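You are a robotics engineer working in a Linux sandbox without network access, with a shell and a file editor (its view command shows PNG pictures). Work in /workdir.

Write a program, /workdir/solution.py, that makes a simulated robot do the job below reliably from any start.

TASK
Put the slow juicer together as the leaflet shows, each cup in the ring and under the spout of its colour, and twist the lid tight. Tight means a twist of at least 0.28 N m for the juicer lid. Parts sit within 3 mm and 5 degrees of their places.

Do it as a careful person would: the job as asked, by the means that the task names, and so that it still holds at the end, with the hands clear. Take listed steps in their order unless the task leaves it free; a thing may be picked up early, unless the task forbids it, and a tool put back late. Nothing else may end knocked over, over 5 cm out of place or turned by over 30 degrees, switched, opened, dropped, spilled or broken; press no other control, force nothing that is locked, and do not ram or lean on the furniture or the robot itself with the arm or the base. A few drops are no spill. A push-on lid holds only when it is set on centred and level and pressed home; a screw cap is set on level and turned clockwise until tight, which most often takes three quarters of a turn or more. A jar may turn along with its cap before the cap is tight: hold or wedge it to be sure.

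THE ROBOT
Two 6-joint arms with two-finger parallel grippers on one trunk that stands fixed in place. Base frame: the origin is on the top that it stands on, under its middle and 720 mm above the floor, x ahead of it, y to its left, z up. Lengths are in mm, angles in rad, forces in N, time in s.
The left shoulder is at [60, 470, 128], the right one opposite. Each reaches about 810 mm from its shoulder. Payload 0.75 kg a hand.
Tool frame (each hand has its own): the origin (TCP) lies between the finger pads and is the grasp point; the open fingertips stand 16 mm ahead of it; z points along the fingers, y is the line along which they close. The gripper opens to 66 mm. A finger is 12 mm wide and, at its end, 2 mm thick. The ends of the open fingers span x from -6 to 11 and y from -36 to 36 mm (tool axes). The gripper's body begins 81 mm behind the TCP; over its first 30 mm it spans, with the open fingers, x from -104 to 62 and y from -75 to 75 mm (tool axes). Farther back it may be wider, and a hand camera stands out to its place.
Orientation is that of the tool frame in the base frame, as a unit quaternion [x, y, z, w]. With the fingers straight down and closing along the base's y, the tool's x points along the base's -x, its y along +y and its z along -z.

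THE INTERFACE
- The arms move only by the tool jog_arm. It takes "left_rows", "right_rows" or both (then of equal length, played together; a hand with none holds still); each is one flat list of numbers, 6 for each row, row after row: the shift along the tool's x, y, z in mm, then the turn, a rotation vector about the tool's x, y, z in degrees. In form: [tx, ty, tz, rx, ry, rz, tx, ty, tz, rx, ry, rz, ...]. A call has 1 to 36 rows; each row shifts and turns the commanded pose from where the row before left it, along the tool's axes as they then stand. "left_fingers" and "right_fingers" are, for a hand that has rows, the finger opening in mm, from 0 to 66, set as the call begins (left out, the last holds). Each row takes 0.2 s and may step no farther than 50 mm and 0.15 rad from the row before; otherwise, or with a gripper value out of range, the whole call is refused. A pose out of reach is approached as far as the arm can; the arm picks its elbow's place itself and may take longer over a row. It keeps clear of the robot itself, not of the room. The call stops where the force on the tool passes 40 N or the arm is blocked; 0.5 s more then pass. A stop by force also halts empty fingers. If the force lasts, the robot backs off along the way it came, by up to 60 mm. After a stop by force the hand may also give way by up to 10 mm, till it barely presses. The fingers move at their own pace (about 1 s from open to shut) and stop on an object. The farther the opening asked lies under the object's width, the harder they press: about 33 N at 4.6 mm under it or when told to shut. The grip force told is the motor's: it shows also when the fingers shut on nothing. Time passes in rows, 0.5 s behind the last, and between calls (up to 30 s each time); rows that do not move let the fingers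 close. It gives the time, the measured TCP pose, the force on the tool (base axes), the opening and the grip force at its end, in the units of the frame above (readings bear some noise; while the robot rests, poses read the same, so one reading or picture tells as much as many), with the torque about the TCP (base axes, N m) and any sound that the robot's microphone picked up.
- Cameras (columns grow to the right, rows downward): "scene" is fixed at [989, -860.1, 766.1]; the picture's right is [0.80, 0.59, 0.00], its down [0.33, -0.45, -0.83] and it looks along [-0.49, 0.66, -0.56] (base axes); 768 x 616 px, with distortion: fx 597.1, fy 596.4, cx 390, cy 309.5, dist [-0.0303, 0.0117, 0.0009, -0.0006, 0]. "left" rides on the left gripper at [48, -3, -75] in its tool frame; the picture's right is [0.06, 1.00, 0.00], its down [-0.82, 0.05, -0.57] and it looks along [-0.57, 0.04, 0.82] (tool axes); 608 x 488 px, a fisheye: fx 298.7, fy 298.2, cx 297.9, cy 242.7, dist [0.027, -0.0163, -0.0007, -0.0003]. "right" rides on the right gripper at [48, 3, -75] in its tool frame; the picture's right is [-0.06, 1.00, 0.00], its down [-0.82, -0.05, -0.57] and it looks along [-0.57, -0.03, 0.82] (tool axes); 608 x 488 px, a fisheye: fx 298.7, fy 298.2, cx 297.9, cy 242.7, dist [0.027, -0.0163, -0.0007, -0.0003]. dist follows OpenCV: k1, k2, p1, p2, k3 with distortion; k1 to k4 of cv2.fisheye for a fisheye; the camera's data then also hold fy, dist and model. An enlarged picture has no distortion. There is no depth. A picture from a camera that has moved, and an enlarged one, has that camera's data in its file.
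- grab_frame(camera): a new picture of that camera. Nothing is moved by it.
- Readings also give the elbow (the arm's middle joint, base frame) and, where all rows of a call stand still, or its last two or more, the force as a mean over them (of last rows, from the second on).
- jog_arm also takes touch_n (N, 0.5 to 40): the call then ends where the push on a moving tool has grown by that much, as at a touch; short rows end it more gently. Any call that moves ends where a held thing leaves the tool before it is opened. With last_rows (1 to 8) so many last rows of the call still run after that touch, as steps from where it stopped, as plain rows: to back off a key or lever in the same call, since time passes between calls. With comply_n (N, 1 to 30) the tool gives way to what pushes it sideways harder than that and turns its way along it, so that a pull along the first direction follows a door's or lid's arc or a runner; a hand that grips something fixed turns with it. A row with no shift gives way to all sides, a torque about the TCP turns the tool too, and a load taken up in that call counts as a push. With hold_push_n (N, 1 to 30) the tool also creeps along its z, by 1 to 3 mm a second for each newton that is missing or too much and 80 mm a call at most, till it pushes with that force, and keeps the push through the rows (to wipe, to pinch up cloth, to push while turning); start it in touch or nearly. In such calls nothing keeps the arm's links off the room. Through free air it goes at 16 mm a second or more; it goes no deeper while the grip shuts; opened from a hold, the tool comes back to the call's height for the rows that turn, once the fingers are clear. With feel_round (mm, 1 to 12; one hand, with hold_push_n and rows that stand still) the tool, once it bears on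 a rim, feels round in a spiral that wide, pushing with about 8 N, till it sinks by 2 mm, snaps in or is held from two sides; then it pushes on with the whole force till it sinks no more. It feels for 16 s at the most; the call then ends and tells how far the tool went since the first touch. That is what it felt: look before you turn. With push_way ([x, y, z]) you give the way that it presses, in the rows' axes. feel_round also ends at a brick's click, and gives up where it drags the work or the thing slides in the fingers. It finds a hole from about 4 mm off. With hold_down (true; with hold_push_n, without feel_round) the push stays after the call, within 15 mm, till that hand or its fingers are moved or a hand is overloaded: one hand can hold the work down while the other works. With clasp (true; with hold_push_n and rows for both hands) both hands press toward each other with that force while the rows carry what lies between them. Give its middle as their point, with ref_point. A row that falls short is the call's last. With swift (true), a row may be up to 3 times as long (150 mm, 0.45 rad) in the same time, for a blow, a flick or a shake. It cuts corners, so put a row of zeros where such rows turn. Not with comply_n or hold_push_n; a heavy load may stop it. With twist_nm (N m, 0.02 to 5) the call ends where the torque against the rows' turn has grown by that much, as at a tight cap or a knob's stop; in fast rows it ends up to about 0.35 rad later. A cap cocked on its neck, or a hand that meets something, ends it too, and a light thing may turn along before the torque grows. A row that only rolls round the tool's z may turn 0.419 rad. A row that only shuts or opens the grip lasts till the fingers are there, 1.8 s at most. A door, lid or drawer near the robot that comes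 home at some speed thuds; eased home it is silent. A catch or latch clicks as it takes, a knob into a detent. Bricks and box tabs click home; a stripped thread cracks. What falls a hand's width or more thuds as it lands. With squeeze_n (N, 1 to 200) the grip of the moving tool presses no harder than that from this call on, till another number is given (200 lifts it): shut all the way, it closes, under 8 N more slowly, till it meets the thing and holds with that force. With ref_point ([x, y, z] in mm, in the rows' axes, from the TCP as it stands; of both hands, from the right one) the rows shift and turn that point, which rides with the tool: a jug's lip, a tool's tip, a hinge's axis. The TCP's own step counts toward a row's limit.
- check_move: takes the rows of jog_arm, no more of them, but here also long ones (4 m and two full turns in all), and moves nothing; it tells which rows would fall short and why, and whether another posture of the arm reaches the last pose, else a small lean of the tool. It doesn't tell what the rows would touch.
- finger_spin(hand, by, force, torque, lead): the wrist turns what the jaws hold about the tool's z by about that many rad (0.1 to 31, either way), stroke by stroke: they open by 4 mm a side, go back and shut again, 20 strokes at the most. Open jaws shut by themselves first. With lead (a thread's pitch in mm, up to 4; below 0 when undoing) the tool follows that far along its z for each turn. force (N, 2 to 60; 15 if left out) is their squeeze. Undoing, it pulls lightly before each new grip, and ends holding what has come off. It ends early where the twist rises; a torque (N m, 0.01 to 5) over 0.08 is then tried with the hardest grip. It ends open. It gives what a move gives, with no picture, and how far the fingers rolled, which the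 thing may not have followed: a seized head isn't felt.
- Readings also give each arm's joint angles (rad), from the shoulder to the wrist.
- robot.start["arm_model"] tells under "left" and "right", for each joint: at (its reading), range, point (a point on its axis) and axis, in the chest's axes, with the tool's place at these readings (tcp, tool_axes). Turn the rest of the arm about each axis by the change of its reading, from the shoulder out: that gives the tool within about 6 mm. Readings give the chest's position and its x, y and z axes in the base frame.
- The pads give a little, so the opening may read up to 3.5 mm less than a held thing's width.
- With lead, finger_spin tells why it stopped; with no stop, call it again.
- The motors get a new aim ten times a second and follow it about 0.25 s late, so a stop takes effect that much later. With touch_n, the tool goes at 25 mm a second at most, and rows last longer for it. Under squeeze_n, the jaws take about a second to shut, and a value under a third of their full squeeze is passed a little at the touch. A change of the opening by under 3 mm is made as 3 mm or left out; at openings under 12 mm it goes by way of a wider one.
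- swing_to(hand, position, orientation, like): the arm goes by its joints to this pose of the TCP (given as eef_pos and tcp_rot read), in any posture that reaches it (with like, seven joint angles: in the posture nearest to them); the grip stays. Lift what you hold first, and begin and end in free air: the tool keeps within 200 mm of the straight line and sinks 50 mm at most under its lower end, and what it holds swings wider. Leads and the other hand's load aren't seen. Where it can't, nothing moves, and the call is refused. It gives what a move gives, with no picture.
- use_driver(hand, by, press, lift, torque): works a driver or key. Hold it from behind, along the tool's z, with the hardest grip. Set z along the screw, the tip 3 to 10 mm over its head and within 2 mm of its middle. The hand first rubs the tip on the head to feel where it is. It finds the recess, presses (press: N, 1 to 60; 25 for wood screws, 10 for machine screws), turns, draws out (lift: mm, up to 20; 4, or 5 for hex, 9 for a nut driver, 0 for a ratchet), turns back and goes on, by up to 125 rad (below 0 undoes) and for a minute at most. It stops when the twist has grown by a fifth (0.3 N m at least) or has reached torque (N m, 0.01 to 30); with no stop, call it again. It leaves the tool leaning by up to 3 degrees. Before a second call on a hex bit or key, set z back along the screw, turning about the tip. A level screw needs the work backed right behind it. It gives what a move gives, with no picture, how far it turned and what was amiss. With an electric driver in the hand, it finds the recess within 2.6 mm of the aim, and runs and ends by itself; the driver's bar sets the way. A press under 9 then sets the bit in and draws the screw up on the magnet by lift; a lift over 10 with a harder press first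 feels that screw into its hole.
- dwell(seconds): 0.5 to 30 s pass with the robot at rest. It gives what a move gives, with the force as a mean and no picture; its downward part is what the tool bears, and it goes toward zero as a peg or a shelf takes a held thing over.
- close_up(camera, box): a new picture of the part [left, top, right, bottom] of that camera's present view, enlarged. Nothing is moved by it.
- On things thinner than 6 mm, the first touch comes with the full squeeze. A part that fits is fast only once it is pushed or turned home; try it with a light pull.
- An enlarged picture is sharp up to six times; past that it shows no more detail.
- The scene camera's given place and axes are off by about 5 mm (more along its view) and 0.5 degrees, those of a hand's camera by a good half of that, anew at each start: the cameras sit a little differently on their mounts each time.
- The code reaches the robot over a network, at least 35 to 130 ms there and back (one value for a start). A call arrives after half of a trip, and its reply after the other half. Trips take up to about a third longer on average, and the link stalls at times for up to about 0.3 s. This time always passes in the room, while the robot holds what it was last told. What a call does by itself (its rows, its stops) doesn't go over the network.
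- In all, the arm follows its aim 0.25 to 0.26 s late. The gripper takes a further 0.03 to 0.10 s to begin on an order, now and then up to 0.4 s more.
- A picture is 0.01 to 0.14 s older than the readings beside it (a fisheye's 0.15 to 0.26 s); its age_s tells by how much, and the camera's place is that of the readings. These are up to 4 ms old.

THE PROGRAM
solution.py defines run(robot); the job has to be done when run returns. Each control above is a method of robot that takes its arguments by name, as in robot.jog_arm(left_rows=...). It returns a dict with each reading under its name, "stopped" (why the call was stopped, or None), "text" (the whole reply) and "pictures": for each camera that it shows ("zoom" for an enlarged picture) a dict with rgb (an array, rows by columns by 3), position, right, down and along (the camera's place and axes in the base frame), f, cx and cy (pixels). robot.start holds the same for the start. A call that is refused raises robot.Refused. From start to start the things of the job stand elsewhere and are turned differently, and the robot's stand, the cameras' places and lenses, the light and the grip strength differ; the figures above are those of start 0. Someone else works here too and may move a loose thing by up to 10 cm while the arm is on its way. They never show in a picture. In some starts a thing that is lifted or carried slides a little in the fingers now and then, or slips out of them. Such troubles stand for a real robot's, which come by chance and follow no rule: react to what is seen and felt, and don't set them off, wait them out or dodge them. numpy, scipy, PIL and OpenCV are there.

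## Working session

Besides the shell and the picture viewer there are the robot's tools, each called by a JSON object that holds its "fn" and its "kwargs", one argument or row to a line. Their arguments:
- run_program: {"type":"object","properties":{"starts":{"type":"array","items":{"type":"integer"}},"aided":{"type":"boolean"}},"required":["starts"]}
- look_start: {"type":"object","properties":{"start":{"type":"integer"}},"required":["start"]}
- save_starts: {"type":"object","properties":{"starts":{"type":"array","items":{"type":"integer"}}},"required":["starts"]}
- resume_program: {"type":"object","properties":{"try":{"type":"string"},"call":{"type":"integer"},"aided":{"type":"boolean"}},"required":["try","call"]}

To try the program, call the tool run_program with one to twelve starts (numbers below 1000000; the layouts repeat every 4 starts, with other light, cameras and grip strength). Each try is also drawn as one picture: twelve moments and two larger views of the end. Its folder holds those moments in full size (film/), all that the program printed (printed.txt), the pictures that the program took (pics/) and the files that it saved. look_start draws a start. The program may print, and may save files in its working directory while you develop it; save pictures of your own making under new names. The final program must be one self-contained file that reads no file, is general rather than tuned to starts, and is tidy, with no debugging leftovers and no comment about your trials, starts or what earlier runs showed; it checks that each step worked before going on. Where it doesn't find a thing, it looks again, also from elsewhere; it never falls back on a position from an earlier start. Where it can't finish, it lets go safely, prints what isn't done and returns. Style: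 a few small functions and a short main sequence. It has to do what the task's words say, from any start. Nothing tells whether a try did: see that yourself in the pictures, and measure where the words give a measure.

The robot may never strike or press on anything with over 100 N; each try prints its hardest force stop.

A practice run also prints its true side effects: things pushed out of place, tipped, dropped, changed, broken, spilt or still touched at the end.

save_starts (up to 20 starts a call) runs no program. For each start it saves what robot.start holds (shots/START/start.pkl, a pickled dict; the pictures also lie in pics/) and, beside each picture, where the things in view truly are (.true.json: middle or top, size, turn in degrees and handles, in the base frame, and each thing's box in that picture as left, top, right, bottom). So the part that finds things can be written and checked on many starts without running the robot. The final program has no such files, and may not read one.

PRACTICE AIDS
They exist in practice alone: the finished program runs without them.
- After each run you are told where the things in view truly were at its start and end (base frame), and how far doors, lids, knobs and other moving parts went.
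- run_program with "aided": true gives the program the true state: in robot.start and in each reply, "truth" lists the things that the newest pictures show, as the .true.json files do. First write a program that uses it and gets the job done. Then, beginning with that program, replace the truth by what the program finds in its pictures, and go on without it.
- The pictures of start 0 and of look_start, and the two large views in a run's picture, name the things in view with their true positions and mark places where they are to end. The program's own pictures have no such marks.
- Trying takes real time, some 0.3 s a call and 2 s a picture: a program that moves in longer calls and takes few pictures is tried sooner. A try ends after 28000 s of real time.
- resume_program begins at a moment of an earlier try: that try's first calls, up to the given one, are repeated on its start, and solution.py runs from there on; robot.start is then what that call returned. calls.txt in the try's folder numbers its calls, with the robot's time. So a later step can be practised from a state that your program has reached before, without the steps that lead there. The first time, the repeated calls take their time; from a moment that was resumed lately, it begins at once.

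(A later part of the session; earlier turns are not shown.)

{"fn": "run_program", "kwargs": {
  "starts": [4,10]
}}

```text
start 4: the program ran to its end; ended at 130 s after 133 calls; force stops 0; side effects: none; picture: runs/008_start4/film.png
truly, at the start (base frame, mm): juicer motor middle [470.0, -50.0, 87.0], turned 89.0 degrees; juice cup middle [537.0, -410.0, 56.0], turned 90.0 degrees; pulp cup middle [548.0, 354.0, 56.0], turned 99.0 degrees; juicer drum middle [399.0, -340.0, 51.0], turned 90.0 degrees; juicer strainer middle [561.0, 214.0, 46.0], turned 99.0 degrees; juicer auger middle [537.0, -280.0, 51.0], turned 90.0 degrees; juicer pusher middle [416.0, 168.0, 50.0], turned 99.0 degrees; juicer lid middle [407.0, 308.0, 51.0], turned 99.0 degrees; grey draining board middle [477.0, 264.0, 4.0], turned 99.0 degrees; juicer leaflet middle [187.0, -25.0, 133.0], turned 95.0 degrees; white draining board middle [459.0, -340.0, 4.0], turned 90.0 degrees
truly, at the end (base frame, mm): juicer motor middle [470.0, -50.0, 87.0], turned 89.0 degrees; juice cup middle [537.0, -410.0, 56.0], turned 90.0 degrees; pulp cup middle [548.0, 354.0, 56.0], turned 99.0 degrees; juicer drum middle [399.0, -340.0, 51.0], turned 90.0 degrees; juicer strainer middle [561.0, 214.0, 46.0], turned 99.0 degrees; juicer auger middle [537.0, -280.0, 51.0], turned 90.0 degrees; juicer pusher middle [416.0, 168.0, 50.0], turned 99.0 degrees; juicer lid middle [407.0, 308.0, 51.0], turned 99.0 degrees; juicer leaflet middle [187.0, -25.0, 133.0], turned 95.0 degrees; grey draining board middle [477.0, 264.0, 4.0], turned 99.0 degrees

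start 10: the program crashed; ended at 134 s after 81 calls; force stops 1, the hardest at 43 N; side effects: none; picture: runs/008_start10/film.png
truly, at the start (base frame, mm): juicer motor middle [500.0, -16.0, 87.0], turned 81.0 degrees; juice cup middle [556.0, -403.0, 56.0], turned 93.0 degrees; pulp cup middle [542.0, 398.0, 56.0], turned 90.0 degrees; juicer drum middle [415.0, -340.0, 51.0], turned 93.0 degrees; juicer strainer middle [532.0, 258.0, 46.0], turned 90.0 degrees; juicer auger middle [550.0, -273.0, 51.0], turned 93.0 degrees; juicer pusher middle [382.0, 234.0, 50.0], turned 90.0 degrees; juicer lid middle [395.0, 374.0, 51.0], turned 90.0 degrees; grey draining board middle [457.0, 320.0, 4.0], turned 90.0 degrees; white draining board middle [475.0, -337.0, 4.0], turned 93.0 degrees; juicer leaflet middle [164.0, -14.0, 133.0], turned 91.0 degrees
truly, at the end (base frame, mm): juicer motor middle [500.0, -16.0, 87.0], turned 81.0 degrees; juice cup middle [556.0, -403.0, 56.0], turned 93.0 degrees; pulp cup middle [542.0, 398.0, 56.0], turned 90.0 degrees; juicer drum middle [415.0, -340.0, 51.0], turned 93.0 degrees; juicer strainer middle [532.0, 258.0, 46.0], turned 90.0 degrees; juicer auger middle [550.0, -273.0, 51.0], turned 93.0 degrees; juicer pusher middle [365.0, 374.0, 50.0], turned 83.0 degrees; juicer lid middle [416.0, 443.0, 51.0], turned 67.0 degrees; juicer leaflet middle [164.0, -14.0, 133.0], turned 91.0 degrees; grey draining board middle [457.0, 320.0, 4.0], turned 90.0 degrees; white draining board middle [475.0, -337.0, 4.0], turned 93.0 degrees
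Traceback (most recent call last):
  File "solution.py", line 801, in run
    try: _run(_ROB[0])
         ~~~~^^^^^^^^^
  File "solution.py", line 774, in run
    arm.shift(40*UP); arm.play(arm.sweep(arm.aim,park,30))
                      ~~~~~~~~^^^^^^^^^^^^^^^^^^^^^^^^^^^^
  File "solution.py", line 606, in play
    reply = self.robot.jog_arm(**options)
  File "solution.py", line 792, in f
    o=getattr(s.r,k)(**a); s.n+=1; s.keep(k,a,o)
Refused: row 1 steps farther than a row can; nothing moved
```

```bash
cd /workdir; cat runs/008_start4/log.txt; head -3 runs/008_start10/log.txt
```

```text
[2|2s] mount left 0.98 [-4.76 -0.55  3.6  -0.   -0.    0.  ]
[4|5s] mount right 0.91 [ 0.3   3.57  6.14 -0.   -0.    0.  ]
[13|5s] {'motor': array([465.75, -52.89,   0.  ,  88.89]), 'strainer': array([558.66, 212.1 ,   8.  ,   0.  ]), 'lid': array([405.79, 306.75,   8.  ,   0.  ]), 'drum': array([ 394.18, -341.61,    8.  ,   90.26]), 'juice cup': array([ 531.88, -412.18,    8.  ,    0.  ]), 'pulp cup': array([546.9 , 351.94,   8.  , 180.  ]), 'pusher': array([415.02, 166.9 ,   8.  ,   0.  ]), 'auger': array([ 531.27, -284.21,    8.  ,    0.  ])}
[36|44s] left 1 [0, 0, 0] read err [-1.45 -4.91 -8.2 ] [0.71 0.83 0.02] lag [  7.49 -26.18  21.61 -13.83 -19.22  17.64]
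[38|46s] left 1 [0, 0, 0] read err [ 0.45 -0.61 -5.4 ] [ 0.28  0.14 -0.41] lag [  6.01 -31.5   15.16  -7.65 -12.85   6.97]
[40|47s] left 1 [0, 0, 0] read err [-0.35  0.09  0.  ] [-0.07  0.01  0.27] lag [  7.36 -29.23  10.79 -11.91  -9.95  14.55]
[42|49s] left 1 [2, 0, 0] read err [-0.15  0.59  7.5 ] [-0.16 -0.23 -0.07] lag [  7.03 -27.19  30.33 -12.1  -26.75  12.46]
[44|51s] left 1 [2, -2, 0] read err [ 0.55 -0.61 -7.3 ] [ 0.29  0.35 -0.15] lag [  5.69 -34.2   21.97  -6.93 -19.23   7.84]
[46|53s] left 1 [0, 0, 0] read err [ 0.05 -0.31  0.4 ] [-0.04  0.11  0.02] lag [  5.46 -36.    26.42  -5.04 -22.56   8.18]
[48|54s] down [-0.3  0.6 -9.6] [ 0.09 -0.16 -0.04]
[50|55s] down [ -0.1   0.6 -18.1] [-0.07 -0.25 -0.1 ]
[52|57s] down [  0.1   0.6 -28.5] [ 0.02 -0.3  -0.06]
[55|59s] left 0.60 [0, 0, 0] read err [-0.05 -1.41  6.9 ] [-0.8  -0.37 -0.07] lag [  6.01 -20.38  18.24  -5.67 -15.33   7.14]
[57|61s] left 0.60 [0, 0, 0] read err [ 0.05 -0.31 -0.5 ] [ 0.16 -0.15 -0.12] lag [  6.7  -21.76  19.04  -7.73 -15.38   4.77]
[59|62s] left 0.60 [0, 0, 0] read err [-0.75 -0.31  1.7 ] [0.05 0.07 0.06] lag [  8.4  -22.91  27.49  -9.76 -24.12   8.17]
[61|64s] left 0.60 [2, 0, 0] read err [1.45 1.59 2.1 ] [-0.24 -0.19  0.12] lag [  4.95 -17.75  23.06  -8.84 -19.46   6.68]
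[63|65s] left 0.60 [2, -2, 0] read err [-0.15 -0.51 -4.3 ] [ 0.09  0.05 -0.04] lag [  5.62 -18.65  11.18  -8.92  -8.5    6.42]
[65|67s] left 0.60 [0, 0, 0] read err [-0.65 -1.81 -3.7 ] [ 0.46  0.56 -0.  ] lag [  8.   -32.27  28.21  -8.48 -24.2    9.74]
[67|68s] down [  0.9   0.8 -13.4] [ 0.34  0.12 -0.01]
[69|69s] down [  0.7   1.2 -22.8] [ 0.34  0.12 -0.01]
[71|71s] down [  0.7   1.2 -32.1] [ 0.28 -0.02 -0.04]
[83|90s] TEXT ['right hand out of reach, approached as far as the arm can: row 6 (row 6: joint 4, 6 at its end (1 is at the shoulder); short by 12.0 mm and 0.07 rad)']
[94|102s] TEXT ['right hand out of reach, approached as far as the arm can: row 13 (row 13: joint 4, 6 at its end (1 is at the shoulder); short by 6.0 mm and 0.052 rad)']
[95|102s] right 1 [0, 0, 0] read err [  8.65 -20.21   9.  ] [-3.91 -0.21 -4.24] lag [   53.48   -89.28   188.    1107.2    -11.53 -1392.61]
[96|103s] TEXT ['right hand out of reach, approached as far as the arm can: row 1 (row 1: joint 4, 6 at its end (1 is at the shoulder); short by 7.0 mm and 0.035 rad)']
[97|103s] right 1 [0, 0, 0] read err [  7.75 -17.51  12.7 ] [-3.62 -0.69 -3.81] lag [   53.21   -78.25   231.97  1263.24    11.74 -1559.37]
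[98|104s] TEXT ['right hand out of reach, approached as far as the arm can: row 1 (row 1: joint 4, 6 at its end (1 is at the shoulder); short by 5.0 mm and 0.035 rad)']
[99|104s] right 1 [0, 0, 0] read err [  7.45 -14.21  14.9 ] [-3.22 -1.45 -3.33] lag [   50.92   -61.93   268.54  1406.36    62.61 -1709.03]
[100|105s] TEXT ['right hand out of reach, approached as far as the arm can: row 1 (row 1: joint 4, 6 at its end (1 is at the shoulder); short by 5.0 mm and 0.035 rad)']
[101|105s] right 1 [2, 0, 0] read err [  5.45 -10.11  17.7 ] [-2.54 -2.32 -2.81] lag [   43.8    -39.26   295.11  1520.34   136.36 -1821.5 ]
[102|106s] TEXT ['right hand out of reach, approached as far as the arm can: row 2 (row 2: joint 4, 6 at its end (1 is at the shoulder); short by 10.0 mm and 0.052 rad)']
[103|106s] right 1 [2, -2, 0] read err [ 2.65 -4.31 27.8 ] [-1.22 -3.48 -2.21] lag [   30.21    -7.65   326.74 -1536.1  -1693.13  1242.54]
[104|107s] TEXT ['right hand out of reach, approached as far as the arm can: row 2 (row 2: joint 4, 6 at its end (1 is at the shoulder); short by 6.0 mm and 0.07 rad)']
[105|107s] right 1 [0, 0, 0] read err [ 1.75 -3.11 33.6 ] [-0.36 -4.38 -1.76] lag [   19.19    34.01   352.88 -1465.32 -1734.81  1190.6 ]
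[107|109s] down [-3.6 -2.1 -7.7] [ 0.02 -0.03  0.28]
[109|110s] down [ -7.8  -5.4 -15.5] [ 0.09 -0.05  0.46]
[111|111s] down [-11.9  -9.1 -23.8] [0.07 0.01 0.75]
[113|113s] TEXT ['right hand out of reach, approached as far as the arm can: row 2 (row 2: joint 4, 6 at its end (1 is at the shoulder); short by 6.0 mm and 0.087 rad)']
[114|113s] right 0.60 [0, 0, 0] read err [-2.25 -5.31 35.6 ] [ 0.55 -5.16 -1.49] lag [   11.21   123.88   330.79 -1412.94 -1757.67  1166.58]
[115|114s] TEXT ['right hand out of reach, approached as far as the arm can: row 2 (row 2: joint 4, 6 at its end (1 is at the shoulder); short by 3.0 mm and 0.087 rad)']
[116|114s] right 0.60 [0, 0, 0] read err [-4.25 -6.31 30.3 ] [ 0.82 -5.48 -1.18] lag [    7.86   184.59   304.69 -1380.83 -1779.27  1180.75]
[118|116s] right 0.60 [0, 0, 0] read err [-8.15 -8.61 17.  ] [ 1.25 -5.47 -1.23] lag [    6.11   243.15   233.51 -1351.51 -1769.36  1208.96]
[119|117s] TEXT ['right hand out of reach, approached as far as the arm can: row 2 (row 2: joint 4 at its end (1 is at the shoulder); short by 8.0 mm and 0.052 rad)']
[120|117s] right 0.60 [2, 0, 0] read err [-9.95 -8.51 20.7 ] [ 2.65 -4.31 -2.88] lag [    0.35   281.02   198.59 -1358.98 -1822.79  1268.55]
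[121|118s] TEXT ['right hand out of reach, approached as far as the arm can: row 1 (row 1: joint 4 at its end (1 is at the shoulder); short by 4.0 mm and 0.035 rad)']
[122|118s] right 0.60 [2, -2, 0] read err [-10.55  -7.41  20.3 ] [ 2.54 -3.71 -3.26] lag [  -17.89   318.12   173.32 -1406.06 -1899.8   1346.68]
[124|120s] right 0.60 [0, 0, 0] read err [-12.55  -9.01  13.6 ] [ 3.77 -2.93 -4.08] lag [  -35.     369.82   101.4  -1448.49 -1930.89  1384.69]
[126|121s] down [-0.3 -7.3 -7.1] [-0.29 -0.38  0.06]
[128|123s] down [ -0.5 -13.9 -14.8] [-0.26 -0.21 -0.39]
[130|124s] down [ -1.2 -19.5 -21.9] [-0.59 -0.34 -0.19]
[133|130s] TEXT ['right hand out of reach, approached as far as the arm can: row 13 (row 13: joint 5 at its end (1 is at the shoulder); short by 23.0 mm and 0.087 rad)']
[2|2s] mount left 0.98 [-0.21  0.08 -2.38  0.    0.    0.  ]
[4|3s] mount right 0.97 [-0.12 -1.59 -2.07 -0.   -0.    0.  ]
[13|3s] {'motor': array([505.61, -21.57,   0.  ,  81.13]), 'strainer': array([536.04, 252.18,   8.  ,   0.  ]), 'lid': array([398.08, 366.97,   8.  ,   0.  ]), 'drum': array([ 423.93, -346.51,    8.  ,   93.32]), 'juice cup': array([ 565.93, -408.46,    8.  ,    0.  ]), 'pulp cup': array([544.35, 392.44,   8.  , 180.  ]), 'pusher': array([387.52, 226.2 ,   8.  ,   0.  ]), 'auger': array([ 557.17, -278.23,    8.  ,    0.  ])}
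```

```bash
cd /workdir; ls; ls dev runs; wc -l dev/*.py; cat dev/p1_geo.py dev/p2_shape.py dev/p3_parts.py
```

```text
__pycache__
dev
pics
runs
shots
solution.py
start0
tmp
dev:
build.sh
dbg.py
fing.py
geo1.py
geo2.py
geo3.py
geo4.py
geo5.py
lib.py
mont.py
p1_geo.py
p2_shape.py
p3_parts.py
p4_fit.py
p5_find.py
p6_arm.py
p7_world.py
t_find.py
x1.py

runs:
002_start1
003_start2
004_start3
005_start2
006_start10
006_start13
006_start15
006_start16
006_start17
006_start4
006_start5
006_start9
007_start4
008_start10
008_start4
   27 dev/dbg.py
   41 dev/fing.py
   17 dev/geo1.py
   31 dev/geo2.py
   21 dev/geo3.py
   35 dev/geo4.py
   10 dev/geo5.py
   19 dev/lib.py
    8 dev/mont.py
   61 dev/p1_geo.py
  102 dev/p2_shape.py
   88 dev/p3_parts.py
  184 dev/p4_fit.py
   70 dev/p5_find.py
  139 dev/p6_arm.py
   99 dev/p7_world.py
    9 dev/t_find.py
   32 dev/x1.py
  993 total
"""Assemble the slow juicer: cups, drum, strainer, auger, lid (twisted tight), pusher.

Lengths are in mm.  A pose is a 4 x 4 matrix; a part's origin is the middle of its foot, z up.
The arms' readings are too rough for the fits, so every grasp and placement is steered by
fitting edge models of the parts to enlarged pictures of the scene camera and the hand cameras.
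"""
import cv2
import numpy as np
from scipy.spatial import ConvexHull
from scipy.spatial.transform import Rotation

UP = np.array([0.0, 0.0, 1.0])
DEG = np.pi / 180


# ---------------------------------------------------------------- poses

def pose(p=(0, 0, 0), turn=(0, 0, 0)):
    T = np.eye(4)
    T[:3, :3] = Rotation.from_rotvec(turn).as_matrix()
    T[:3, 3] = p
    return T


def about(point, turn, shift=(0, 0, 0)):
    """The motion that turns about a point and then shifts."""
    return pose(np.add(point, shift), turn) @ pose(-np.asarray(point, float))


def apply(T, points):
    return np.asarray(points, float) @ T[:3, :3].T + T[:3, 3]


def inv(T):
    return np.linalg.inv(T)


def norm(v):
    return np.linalg.norm(v, axis=-1)


def unit(v):
    return v / np.maximum(norm(v)[..., None], 1e-9)


def rotvec(T):
    return Rotation.from_matrix(T[:3, :3]).as_rotvec()


def heading(v):
    return np.arctan2(v[1], v[0])


def wrap(angle):
    return (angle + np.pi) % (2 * np.pi) - np.pi


def lean(T):
    return np.arccos(np.clip(T[2, 2], -1, 1))


# ---------------------------------------------------------------- shapes

class Shape:
    """Edges to look for (points, tangents, cone sides) and the solids that hide edges.

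    A shape is `handed` if its turn about z matters; `orange` and `grey` are spots of those colours."""

    def __init__(self, radius=0.0, height=0.0, handed=False):
        self.radius, self.height, self.handed = radius, height, handed
        self.points, self.tangents = np.zeros((0, 3)), np.zeros((0, 3))
        self.sides, self.cones, self.hulls = [], [], []
        self.orange, self.grey = np.zeros((0, 3)), np.zeros((0, 3))

    def path(self, corners, spacing=3.0):
        corners = np.asarray(corners, float)
        run = np.r_[0, np.cumsum(norm(np.diff(corners, axis=0)))]
        count = max(int(run[-1] / spacing), 1)
        at = (np.arange(count) + 0.5) * run[-1] / count
        leg = np.searchsorted(run, at) - 1
        along = unit(corners[leg + 1] - corners[leg])
        self.points = np.r_[self.points, corners[leg] + along * (at - run[leg])[:, None]]
        self.tangents = np.r_[self.tangents, along]
        return self

    def circles(self, *circles, x=0.0, span=(0, 360)):
        for r, z in circles:
            self.path(ring(r, z, x, 200, span), np.clip(r / 8, 1.5, 4))
        return self

    def walls(self, *profile):
        """Turned surfaces whose outline is an edge."""
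        self.sides += [(*a, *b) for a, b in zip(profile, profile[1:])]
        return self

    def solid(self, *profile):
        """Turned surfaces that can't be seen through."""
        self.cones += [(*a, *b) for a, b in zip(profile, profile[1:])]
        return self

    def block(self, corners):
        self.hulls.append(ConvexHull(corners).equations)
        return self

    def edges(self, eye):
        """Edge points and their tangents, as seen from a point in the shape's frame."""
        points, tangents = [self.points], [self.tangents]
        for r0, z0, r1, z1 in self.sides:
            cos = (r0 + (r1 - r0) / (z1 - z0) * (eye[2] - z0)) / max(norm(eye[:2]), 1e-6)
            if abs(cos) >= 1:
                continue
            count = max(int(abs(z1 - z0) / 2.5), 1)
            share = (np.arange(count)[:, None] + 0.5) / count
            for a in heading(eye) + np.array([1, -1]) * np.arccos(cos):
                low = np.array([r0 * np.cos(a), r0 * np.sin(a), z0])
                high = np.array([r1 * np.cos(a), r1 * np.sin(a), z1])
                points.append(low + share * (high - low))
                tangents.append(np.tile(unit(high - low), (count, 1)))
        return np.concatenate(points), np.concatenate(tangents)

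    def hides(self, points, eye):
        """Which of the points lie behind the shape's solids (all in the shape's frame)."""
        far = norm(eye - points)
        ray = unit(eye - points)
        hidden = np.zeros(len(points), bool)
        with np.errstate(divide="ignore", invalid="ignore"):
            for r0, z0, r1, z1 in self.cones:
                if z0 == z1:
                    t = (z0 - points[:, 2]) / ray[:, 2]
                    r = norm(points[:, :2] + t[:, None] * ray[:, :2])
                    hidden |= (t > 1) & (t < far) & ((r - r0) * (r - r1) < 0)
                    continue
                slope = (r1 - r0) / (z1 - z0)
                r, grow = r0 + slope * (points[:, 2] - z0), slope * ray[:, 2]
                a = (ray[:, :2] ** 2).sum(1) - grow ** 2
                b = (ray[:, :2] * points[:, :2]).sum(1) - r * grow
                root = np.sqrt(b * b - a * ((points[:, :2] ** 2).sum(1) - r * r))
                for t in ((-b - root) / a, (-b + root) / a):
                    z = points[:, 2] + t * ray[:, 2]
                    hidden |= (t > 1) & (t < far) & ((z - z0) * (z - z1) < 0)
            for faces in self.hulls:
                rate = ray @ faces[:, :3].T + 1e-12
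                t = -(points @ faces[:, :3].T + faces[:, 3]) / rate
                enter = np.where(rate < 0, t, 1).max(1)
                leave = np.where(rate > 0, t, np.inf).min(1)
                hidden |= np.maximum(enter, 1) < np.minimum(leave, far)
        return hidden


class Body:
    def __init__(self, shape, T=None, name=""):
        self.shape, self.T, self.name = shape, T, name


def box(x, y, z):
    return np.array([(a, b, c) for a in x for b in y for c in z], float)


def ring(r, z, x=0.0, count=24, span=(0, 360)):
    a = np.linspace(*span, count) * DEG
    return np.c_[x + r * np.cos(a), r * np.sin(a), z + 0 * a]


RING_X = 108.0          # the orange ring and spout lie along -x, the grey ones along +x
BOARD_Z = 8.0


def cup_shape(colour):
    shape = (Shape(29, 95).circles((24.6, 0), (29, 95), (26.9, 95)).walls((25.6, 1), (29, 95))
             .solid((0, 0), (24.6, 0), (25.5, 1), (28.9, 95)))
    setattr(shape, colour, np.r_[ring(26.5, 25), ring(27.5, 50), ring(28.5, 75), ring(26, 85)])
    return shape


def drum_shape():
    shape = (Shape(62, 85, handed=True)
             .circles((60.5, 0), (61.9, 85), (58.9, 85), (14.8, 14), (10.4, 14), (16.2, 4.4))
             .walls((61.9, 3), (61.9, 85)).solid((16, 4), (16, 11), (14.6, 14), (10.4, 14)))
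    for way in (1, -1):
        shape.block(box((62 * way, 103 * way), (-9.6, 9.6), (4, 18)))
        shape.path(box([103 * way], (-7.4, 7.4), (6.2, 15.8))[[0, 1, 3, 2, 0]], 2)
        for _, y, z in box([0], (-9.8, 9.8), (4, 18)):
            shape.path(box((62 * way, 103 * way), [y], [z]), 2)
    shape.grey = box(range(68, 100, 5), (-4, 4), [19])
    shape.orange = shape.grey * [-1, 1, 1]
    return shape


def strainer_shape():
    return (Shape(58, 75).circles((58, 75), (51, 75), (58, 66), (51, 66), (29.6, 0), (30, 8))
            .walls((30.5, 9), (52.3, 66))
            .solid((17, 0), (29.6, 0), (30, 8), (52.2, 66), (58, 66), (58, 75), (51, 75), (51, 66)))


def auger_shape():
    return (Shape(40, 83).circles((9, 82), (9, 61.3), (36.2, 58.3)).walls((9, 61.3), (9, 82))
            .solid((0, 0), (18, 0), (36.2, 58.3), (9, 61.3), (9, 82), (0, 82)))


def lid_shape():
    return (Shape(66.5, 86)
            .circles((66.4, 0.9), (66.4, 12.9), (24.5, 85.6), (20.6, 85.6), (24.5, 30.9))
            .walls((24.5, 31), (24.5, 85)).walls((66.4, 1), (66.4, 12))
            .solid((66.3, 0.9), (66.3, 12.9)))


def pusher_shape():
    return (Shape(27, 84).circles((19.4, 0.7), (27, 53.6), (26.8, 57.6), (15.5, 83.3), (15.9, 73.1))
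            .walls((19.6, 2), (19.6, 53)).walls((11, 60), (11, 72)).walls((16, 74), (16, 82))
            .solid((0, 0), (19.4, 0.7), (19.5, 53.6), (27, 53.6), (26.8, 57.6), (11, 58), (11, 73.1),
                   (15.9, 73.1), (15.5, 83.3), (0, 83.3)))


def motor_shape():
    shape = (Shape(69, 134, handed=True).circles((66.1, 11.2), (68.5, 111.8), (67.8, 124.1))
             .walls((66.2, 12), (68.4, 111)).walls((6.8, 126), (6.8, 168))
             .solid((66, 11.2), (68.3, 111.8), (67.7, 124), (0, 124)))
    for span in ((11.5, 168.5), (191.5, 348.5)):
        shape.circles((63.35, 133.7), (67.75, 133.7), span=span)
    for x in (-RING_X, RING_X):
        shape.circles((31.1, 17.1), (27.5, 17.1), x=x)
    corner = ring(50, 11.3, 92, 7, (0, 90)) + [0, 19, 0]
    half = np.r_[corner, corner[::-1] * [-1, 1, 1]]
    shape.path(np.r_[half, half * [-1, -1, 1], half[:1]], 5)
    shape.orange, shape.grey = ring(29.3, 17, -RING_X), ring(29.3, 17, RING_X)
    return shape


def finger_edges(width):
    """The fingers' outline as their own camera sees it (tool frame)."""
    shape, y = Shape(), width / 2
    for side in ([1, 1, 1], [1, -1, 1]):
        shape.path(np.array([(9.1, y - 0.25, 16), (-0.5, y - 0.25, 16), (-19.4, y + 4.8, -40)]) * side, 1.2)
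        shape.path(np.array([(9.1, y + 1.4, 16), (17.2, y + 16.7, -22)]) * side, 1.2)
    return shape


def gripper_blocks(width):
    """Corners of convex blocks that make up a gripper (tool frame): two fingers, body, wrist."""
    y = width / 2
    finger = np.r_[box((-2, 10), (y, y + 2), [16]), box((-15, 18), (y + 2, y + 18), [-22]),
                   box((-26, 24), (y + 4, y + 38), [-48]), box((-30, 28), (y + 4, y + 42), [-81])]
    return [finger, finger * [1, -1, 1], box((-30, 35), (-75, 75), (-111, -81)),
            box((-104, -30), (-25, 25), (-125, -81)), box((-35, 35), (-40, 40), (-230, -111))]


SHAPES = {"motor": motor_shape(), "strainer": strainer_shape(), "lid": lid_shape(),
          "drum": drum_shape(), "juice cup": cup_shape("orange"), "pulp cup": cup_shape("grey"),
          "pusher": pusher_shape(), "auger": auger_shape()}
```

```bash
cd /workdir; cat dev/p4_fit.py dev/p5_find.py
```

```text
# ---------------------------------------------------------------- pictures and model fitting

class View:
    """A picture with its camera's lens and pose (x right, y down, z along)."""

    def __init__(self, picture, correction=np.eye(4)):
        told = np.eye(4)
        axes = np.column_stack([picture[k] for k in ("right", "down", "along")])
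        told[:3, :3] = Rotation.from_matrix(axes).as_matrix()
        told[:3, 3] = picture["position"]
        self.T, self.told = correction @ told, told
        self.focal = np.array([picture["f"], picture.get("fy", picture["f"])])
        self.middle = np.array([picture["cx"], picture["cy"]])
        self.model, self.dist = picture.get("model"), picture.get("dist")
        self.rgb = np.asarray(picture["rgb"])
        self.size = np.array(self.rgb.shape[1::-1])
        self.blurs = {}

    def project(self, points):
        p = (np.asarray(points, float) - self.T[:3, 3]) @ self.T[:3, :3]
        if self.model == "fisheye":
            off = np.arctan2(norm(p[..., :2]), p[..., 2])
            bent = np.minimum(off, 1.5) ** 2
            flat = unit(p[..., :2]) * (off * np.polyval([*self.dist[::-1], 1], bent))[..., None]
            return self.middle + self.focal * flat
        flat = p[..., :2] / np.maximum(p[..., 2:], 1e-3)
        if self.dist is not None:
            k1, k2, p1, p2, k3 = self.dist
            x, y = flat[..., 0], flat[..., 1]
            rr = np.minimum(x * x + y * y, 2)
            skew = np.stack([2 * p1 * x * y + p2 * (rr + 2 * x * x),
                             p1 * (rr + 2 * y * y) + 2 * p2 * x * y], -1)
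            flat = flat * np.polyval([k3, k2, k1, 1], rr)[..., None] + skew
        return self.middle + self.focal * flat

    def shows(self, pixels, margin=4):
        inside = ((pixels > margin) & (pixels < self.size - 1 - margin)).all(-1)
        if self.model == "fisheye":
            inside &= norm((pixels - self.middle) / self.focal) < 1.08
        return inside

    def sample(self, pixels, blur):
        """Colours at an array (a, b, 2) of pixels, on a scale that brings out dark edges."""
        level = 2 ** (round(2 * np.log2(blur)) / 2)
        if level not in self.blurs:
            tone = np.log(self.rgb.astype(np.float32) + 40)
            self.blurs[level] = cv2.GaussianBlur(tone, (0, 0), level)
        return cv2.remap(self.blurs[level], pixels.astype(np.float32), None, cv2.INTER_LINEAR,
                         borderMode=cv2.BORDER_REPLICATE)


def visible_edges(view, body, others):
    """The body's edge points that the view shows: places, pixels and normals in the picture."""
    eye = view.T[:3, 3]
    points, tangents = body.shape.edges(apply(inv(body.T), eye))
    points, tangents = apply(body.T, points), tangents @ body.T[:3, :3].T
    keep = view.shows(view.project(points))
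    for other in others:
        if keep.any():
            back = inv(other.T)
            keep[keep] = ~other.shape.hides(apply(back, points[keep]), apply(back, eye))
    points, tangents = points[keep], tangents[keep]
    pixels = view.project(points)
    along = unit(view.project(points + 0.1 * tangents) - pixels)
    return points, pixels, along[:, ::-1] * [1, -1]


TICKS = np.arange(-16, 17)


def edge_profiles(view, pixels, normals, step):
    """Edge strength (0 to 1) at TICKS steps across each edge point."""
    across = pixels[:, None] + normals[:, None] * step * np.arange(-17, 18)[:, None]
    along = (normals[:, ::-1] * [1, -1])[:, None] * max(step, 1.5)
    colour = sum(view.sample(across + k * along, max(0.7 * step, 0.7)) for k in (-1, 0, 1)) / 3
    rise = norm(colour[:, 2:] - colour[:, :-2]) * max(1, 1 / step)
    return rise / (rise + 0.08)


class Freedom:
    """Views and bodies that may move as one: by `shift` mm, and by `turn` degrees about a pivot."""

    def __init__(self, members, pivot, shift, turn):
        self.members, self.pivot = members, np.array(pivot, float)
        self.spread = np.r_[np.ones(3) * shift, np.ones(3) * turn * DEG]
        self.moved = np.zeros(6)

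    def slopes(self, view, body, points, push):
        sign = (body in self.members) - (view in self.members)
        return sign * np.c_[push, np.cross(points - self.pivot, push)] * self.spread

    def move(self, amount):
        step = amount * self.spread
        for member in self.members:
            member.T = about(self.pivot, step[3:], step[:3]) @ member.T
        self.pivot = self.pivot + step[:3]
        self.moved += amount


def measure(views, bodies, others, freedoms, reach):
    """For all visible edge points: profile, its slopes by the freedoms (in ticks), and owner."""
    profiles, slopes, owners = [np.zeros((0, len(TICKS)))], [np.zeros((0, 6 * len(freedoms)))], []
    for v, view in enumerate(views):
        for b, body in enumerate(bodies):
            points, pixels, normals = visible_edges(view, body, bodies + others)
            if len(points) < 3:
                continue
            push = np.stack([((view.project(points + 0.1 * axis) - pixels) * normals).sum(1) / 0.1
                             for axis in np.eye(3)], 1)
            step = max(reach * np.median(norm(push)) / TICKS[-1], 0.5)
            profiles.append(edge_profiles(view, pixels, normals, step))
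            slopes.append(np.hstack([f.slopes(view, body, points, push / step) for f in freedoms]))
            owners += [(v, b)] * len(points)
    return np.concatenate(profiles), np.concatenate(slopes), np.array(owners).reshape(-1, 2)


def peaks(profiles):
    """Place (in ticks) and strength of each profile's local maxima; strength is 0 elsewhere."""
    low, mid, high = profiles[:, :-2], profiles[:, 1:-1], profiles[:, 2:]
    top = (mid > low) & (mid >= high) & (mid > 0.2)
    place = TICKS[1:-1] + top * 0.5 * (high - low) / np.maximum(2 * mid - low - high, 1e-6)
    return place, top * mid


def search(profiles, slopes, moved, rng):
    """The best of many random moves, drawn ever closer round the best ones so far."""
    worth = profiles - profiles.mean(1, keepdims=True)
    pick = rng.permutation(len(worth))[:500]
    worth, slopes = np.pad(worth[pick], ((0, 0), (1, 1))), slopes[pick]
    count = slopes.shape[1]
    cover = np.linalg.inv(np.eye(count) + slopes.T @ slopes / len(slopes) / 90)
    best = np.zeros(count)
    for draws in (3000, 1000, 1000, 1000, 1000):
        tries = best + rng.standard_normal((draws, count)) @ np.linalg.cholesky(cover).T
        tries[0] = best
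        ticks = np.clip(np.rint(tries @ slopes.T).astype(int) + TICKS[-1] + 1, 0, len(TICKS) + 1)
        score = worth[np.arange(len(worth)), ticks].mean(1) - 0.002 * ((tries + moved) ** 2).sum(1)
        elite = tries[np.argsort(-score)[:25]]
        best = elite[0]
        cover = 0.6 * (elite - best).T @ (elite - best) / len(elite) + 0.1 * cover
    return best


def settle(profiles, slopes, moved, start, widths):
    """Least squares on the edges near the model, in a window that narrows."""
    place, strength = peaks(profiles)
    amount, matrix = start, np.eye(len(start))
    for width in widths:
        miss = place - (slopes @ amount)[:, None]
        share = strength ** 2 * np.exp(-0.5 * (miss / width) ** 2)
        share /= share.sum(1, keepdims=True) + 0.1
        weight = share.sum(1) / (3 * width) ** 2
        matrix = np.eye(len(amount)) + slopes.T @ (slopes * weight[:, None])
        pull = slopes.T @ (share * miss).sum(1) / (3 * width) ** 2
        amount = amount + np.linalg.solve(matrix, pull - moved - amount)
    return amount, matrix


def fit(views, bodies, others, freedoms, reach):
    """Move the freedoms till the bodies' edges lie on the pictures', from up to `reach` mm off.

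    `others` only hide edges.  Returns how well each body matches in each view (0 to 1, nan if
    it is out of sight)."""
    rng = np.random.default_rng(0)
    reaches = [reach / 2 ** k for k in range(6) if reach / 2 ** k > 2.5] + [2.0, 2.0]
    for reach in reaches:
        profiles, slopes, owners = measure(views, bodies, others, freedoms, reach)
        if len(profiles) < 10:
            return np.full((len(views), len(bodies)), np.nan)
        moved = np.concatenate([f.moved for f in freedoms])
        start = search(profiles, slopes, moved, rng) if reach > 2.5 else 0 * moved
        amount, _ = settle(profiles, slopes, moved, start, (2, 2, 1.5, 1.5, 1.2, 1.2))
        for freedom, part in zip(freedoms, amount.reshape(-1, 6)):
            freedom.move(part)
    place, strength = peaks(profiles)
    hit = (strength * (abs(place - (slopes @ amount)[:, None]) < 2)).max(1) > 0.25
    match = np.full((len(views), len(bodies)), np.nan)
    for owner in np.unique(owners, axis=0):
        mine = (owners == owner).all(1)
        if mine.sum() >= 12:
            match[tuple(owner)] = hit[mine].mean()
    return match


# ---------------------------------------------------------------- searching a picture for a part

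def edge_maps(view, blur):
    """Edge strength across each of 8 directions, less what all directions have in common."""
    tone = cv2.GaussianBlur(np.log(view.rgb.astype(np.float32) + 40), (0, 0), blur)
    du, dv = (cv2.Sobel(tone, -1, *order) * blur / 4 for order in ((1, 0), (0, 1)))
    rises = [norm(du * np.cos(a) + dv * np.sin(a)) for a in np.arange(8, dtype="f") * np.pi / 8]
    maps = [np.maximum(rise - rises[k - 4], 0) for k, rise in enumerate(rises)]
    maps = [m / (m + 0.08) for m in maps]
    return np.array([cv2.dilate(m, np.ones((2 * round(blur) + 1,) * 2)) -
                     cv2.GaussianBlur(m, (0, 0), 6 * blur) for m in maps])


def lookup(view, table, points, *lead):
    """The entries of a picture-shaped table at the points' pixels; 0 outside the picture."""
    pixels = view.project(points)
    u, v = np.moveaxis(np.clip(np.rint(pixels), 0, view.size - 1).astype(int), -1, 0)
    return table[(*lead, v, u)] * view.shows(pixels, 1)


def colour_score(view, body, shifts, others=()):
    """How well the body's orange and grey spots agree with the picture (-1 to 1), per shift."""
    red, blue = view.rgb[..., 0].astype(float), view.rgb[..., 2].astype(float)
    warmth = np.clip(((red - blue) / (red + blue + 20) - 0.22) * 5, -1, 1)
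    spots = apply(body.T, np.r_[body.shape.orange, body.shape.grey])
    signs = np.r_[np.ones(len(body.shape.orange)), -np.ones(len(body.shape.grey))]
    for other in [body, *others]:
        back = inv(other.T)
        signs *= ~other.shape.hides(apply(back, spots), apply(back, view.T[:3, 3]))
    return lookup(view, warmth, spots + shifts[:, None]) @ signs / max(abs(signs).sum(), 1)


def scores(view, maps, body, shifts):
    """How well the body's edges match the picture when it is shifted by each of the shifts."""
    points, _, normals = visible_edges(view, body, [body])
    if len(points) < 20:
        return np.zeros(len(shifts))
    some = slice(None, None, len(points) // 150 + 1)
    bins = np.rint(np.arctan2(normals[some, 1], normals[some, 0]) * 8 / np.pi).astype(int) % 8
    return lookup(view, maps, points[some] + shifts[:, None], bins).mean(1)


def candidates(view, name, area, z, count):
    """The likeliest upright poses of a part with its foot at height z in ((x0, x1), (y0, y1))."""
    shape = SHAPES[name]
    middle = np.r_[np.mean(area, axis=1), z]
    pixel = norm(middle - view.T[:3, 3]) / view.focal[0]
    maps = edge_maps(view, max(0.7, 1.1 / pixel))
    tile = box(np.arange(-39, 40, 3), np.arange(-39, 40, 3), [0])
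    fine = box(np.arange(-3, 4, 1.5), np.arange(-3, 4, 1.5), [0])
    centres = box(*(np.arange(low + 39, high + 40, 81) for low, high in area), [z])
    places = (centres[:, None] + tile).reshape(-1, 3)
    rough = np.concatenate([scores(view, maps, Body(shape, pose(c)), tile) for c in centres])
    found = []
    for _ in range(3 * count):
        place = places[rough.argmax()]
        rough[norm(places - place) < 12] = -1
        options = []
        for yaw in np.arange(0, 360, 5 if shape.handed else 360) * DEG:
            body = Body(shape, pose(place, yaw * UP))
            score = scores(view, maps, body, fine)
            options.append((score.max(), pose(place + fine[score.argmax()], yaw * UP)))
        score, T = max(options, key=lambda option: option[0])
        tints = [(colour_score(view, Body(shape, turned), np.zeros((1, 3)))[0], turned)
                 for turned in (T, T @ pose(turn=np.pi * UP))]
        tint, T = max(tints, key=lambda option: option[0])
        found.append((score + 0.1 * tint, T))
    return [T for _, T in sorted(found, key=lambda option: -option[0])[:count]]
```

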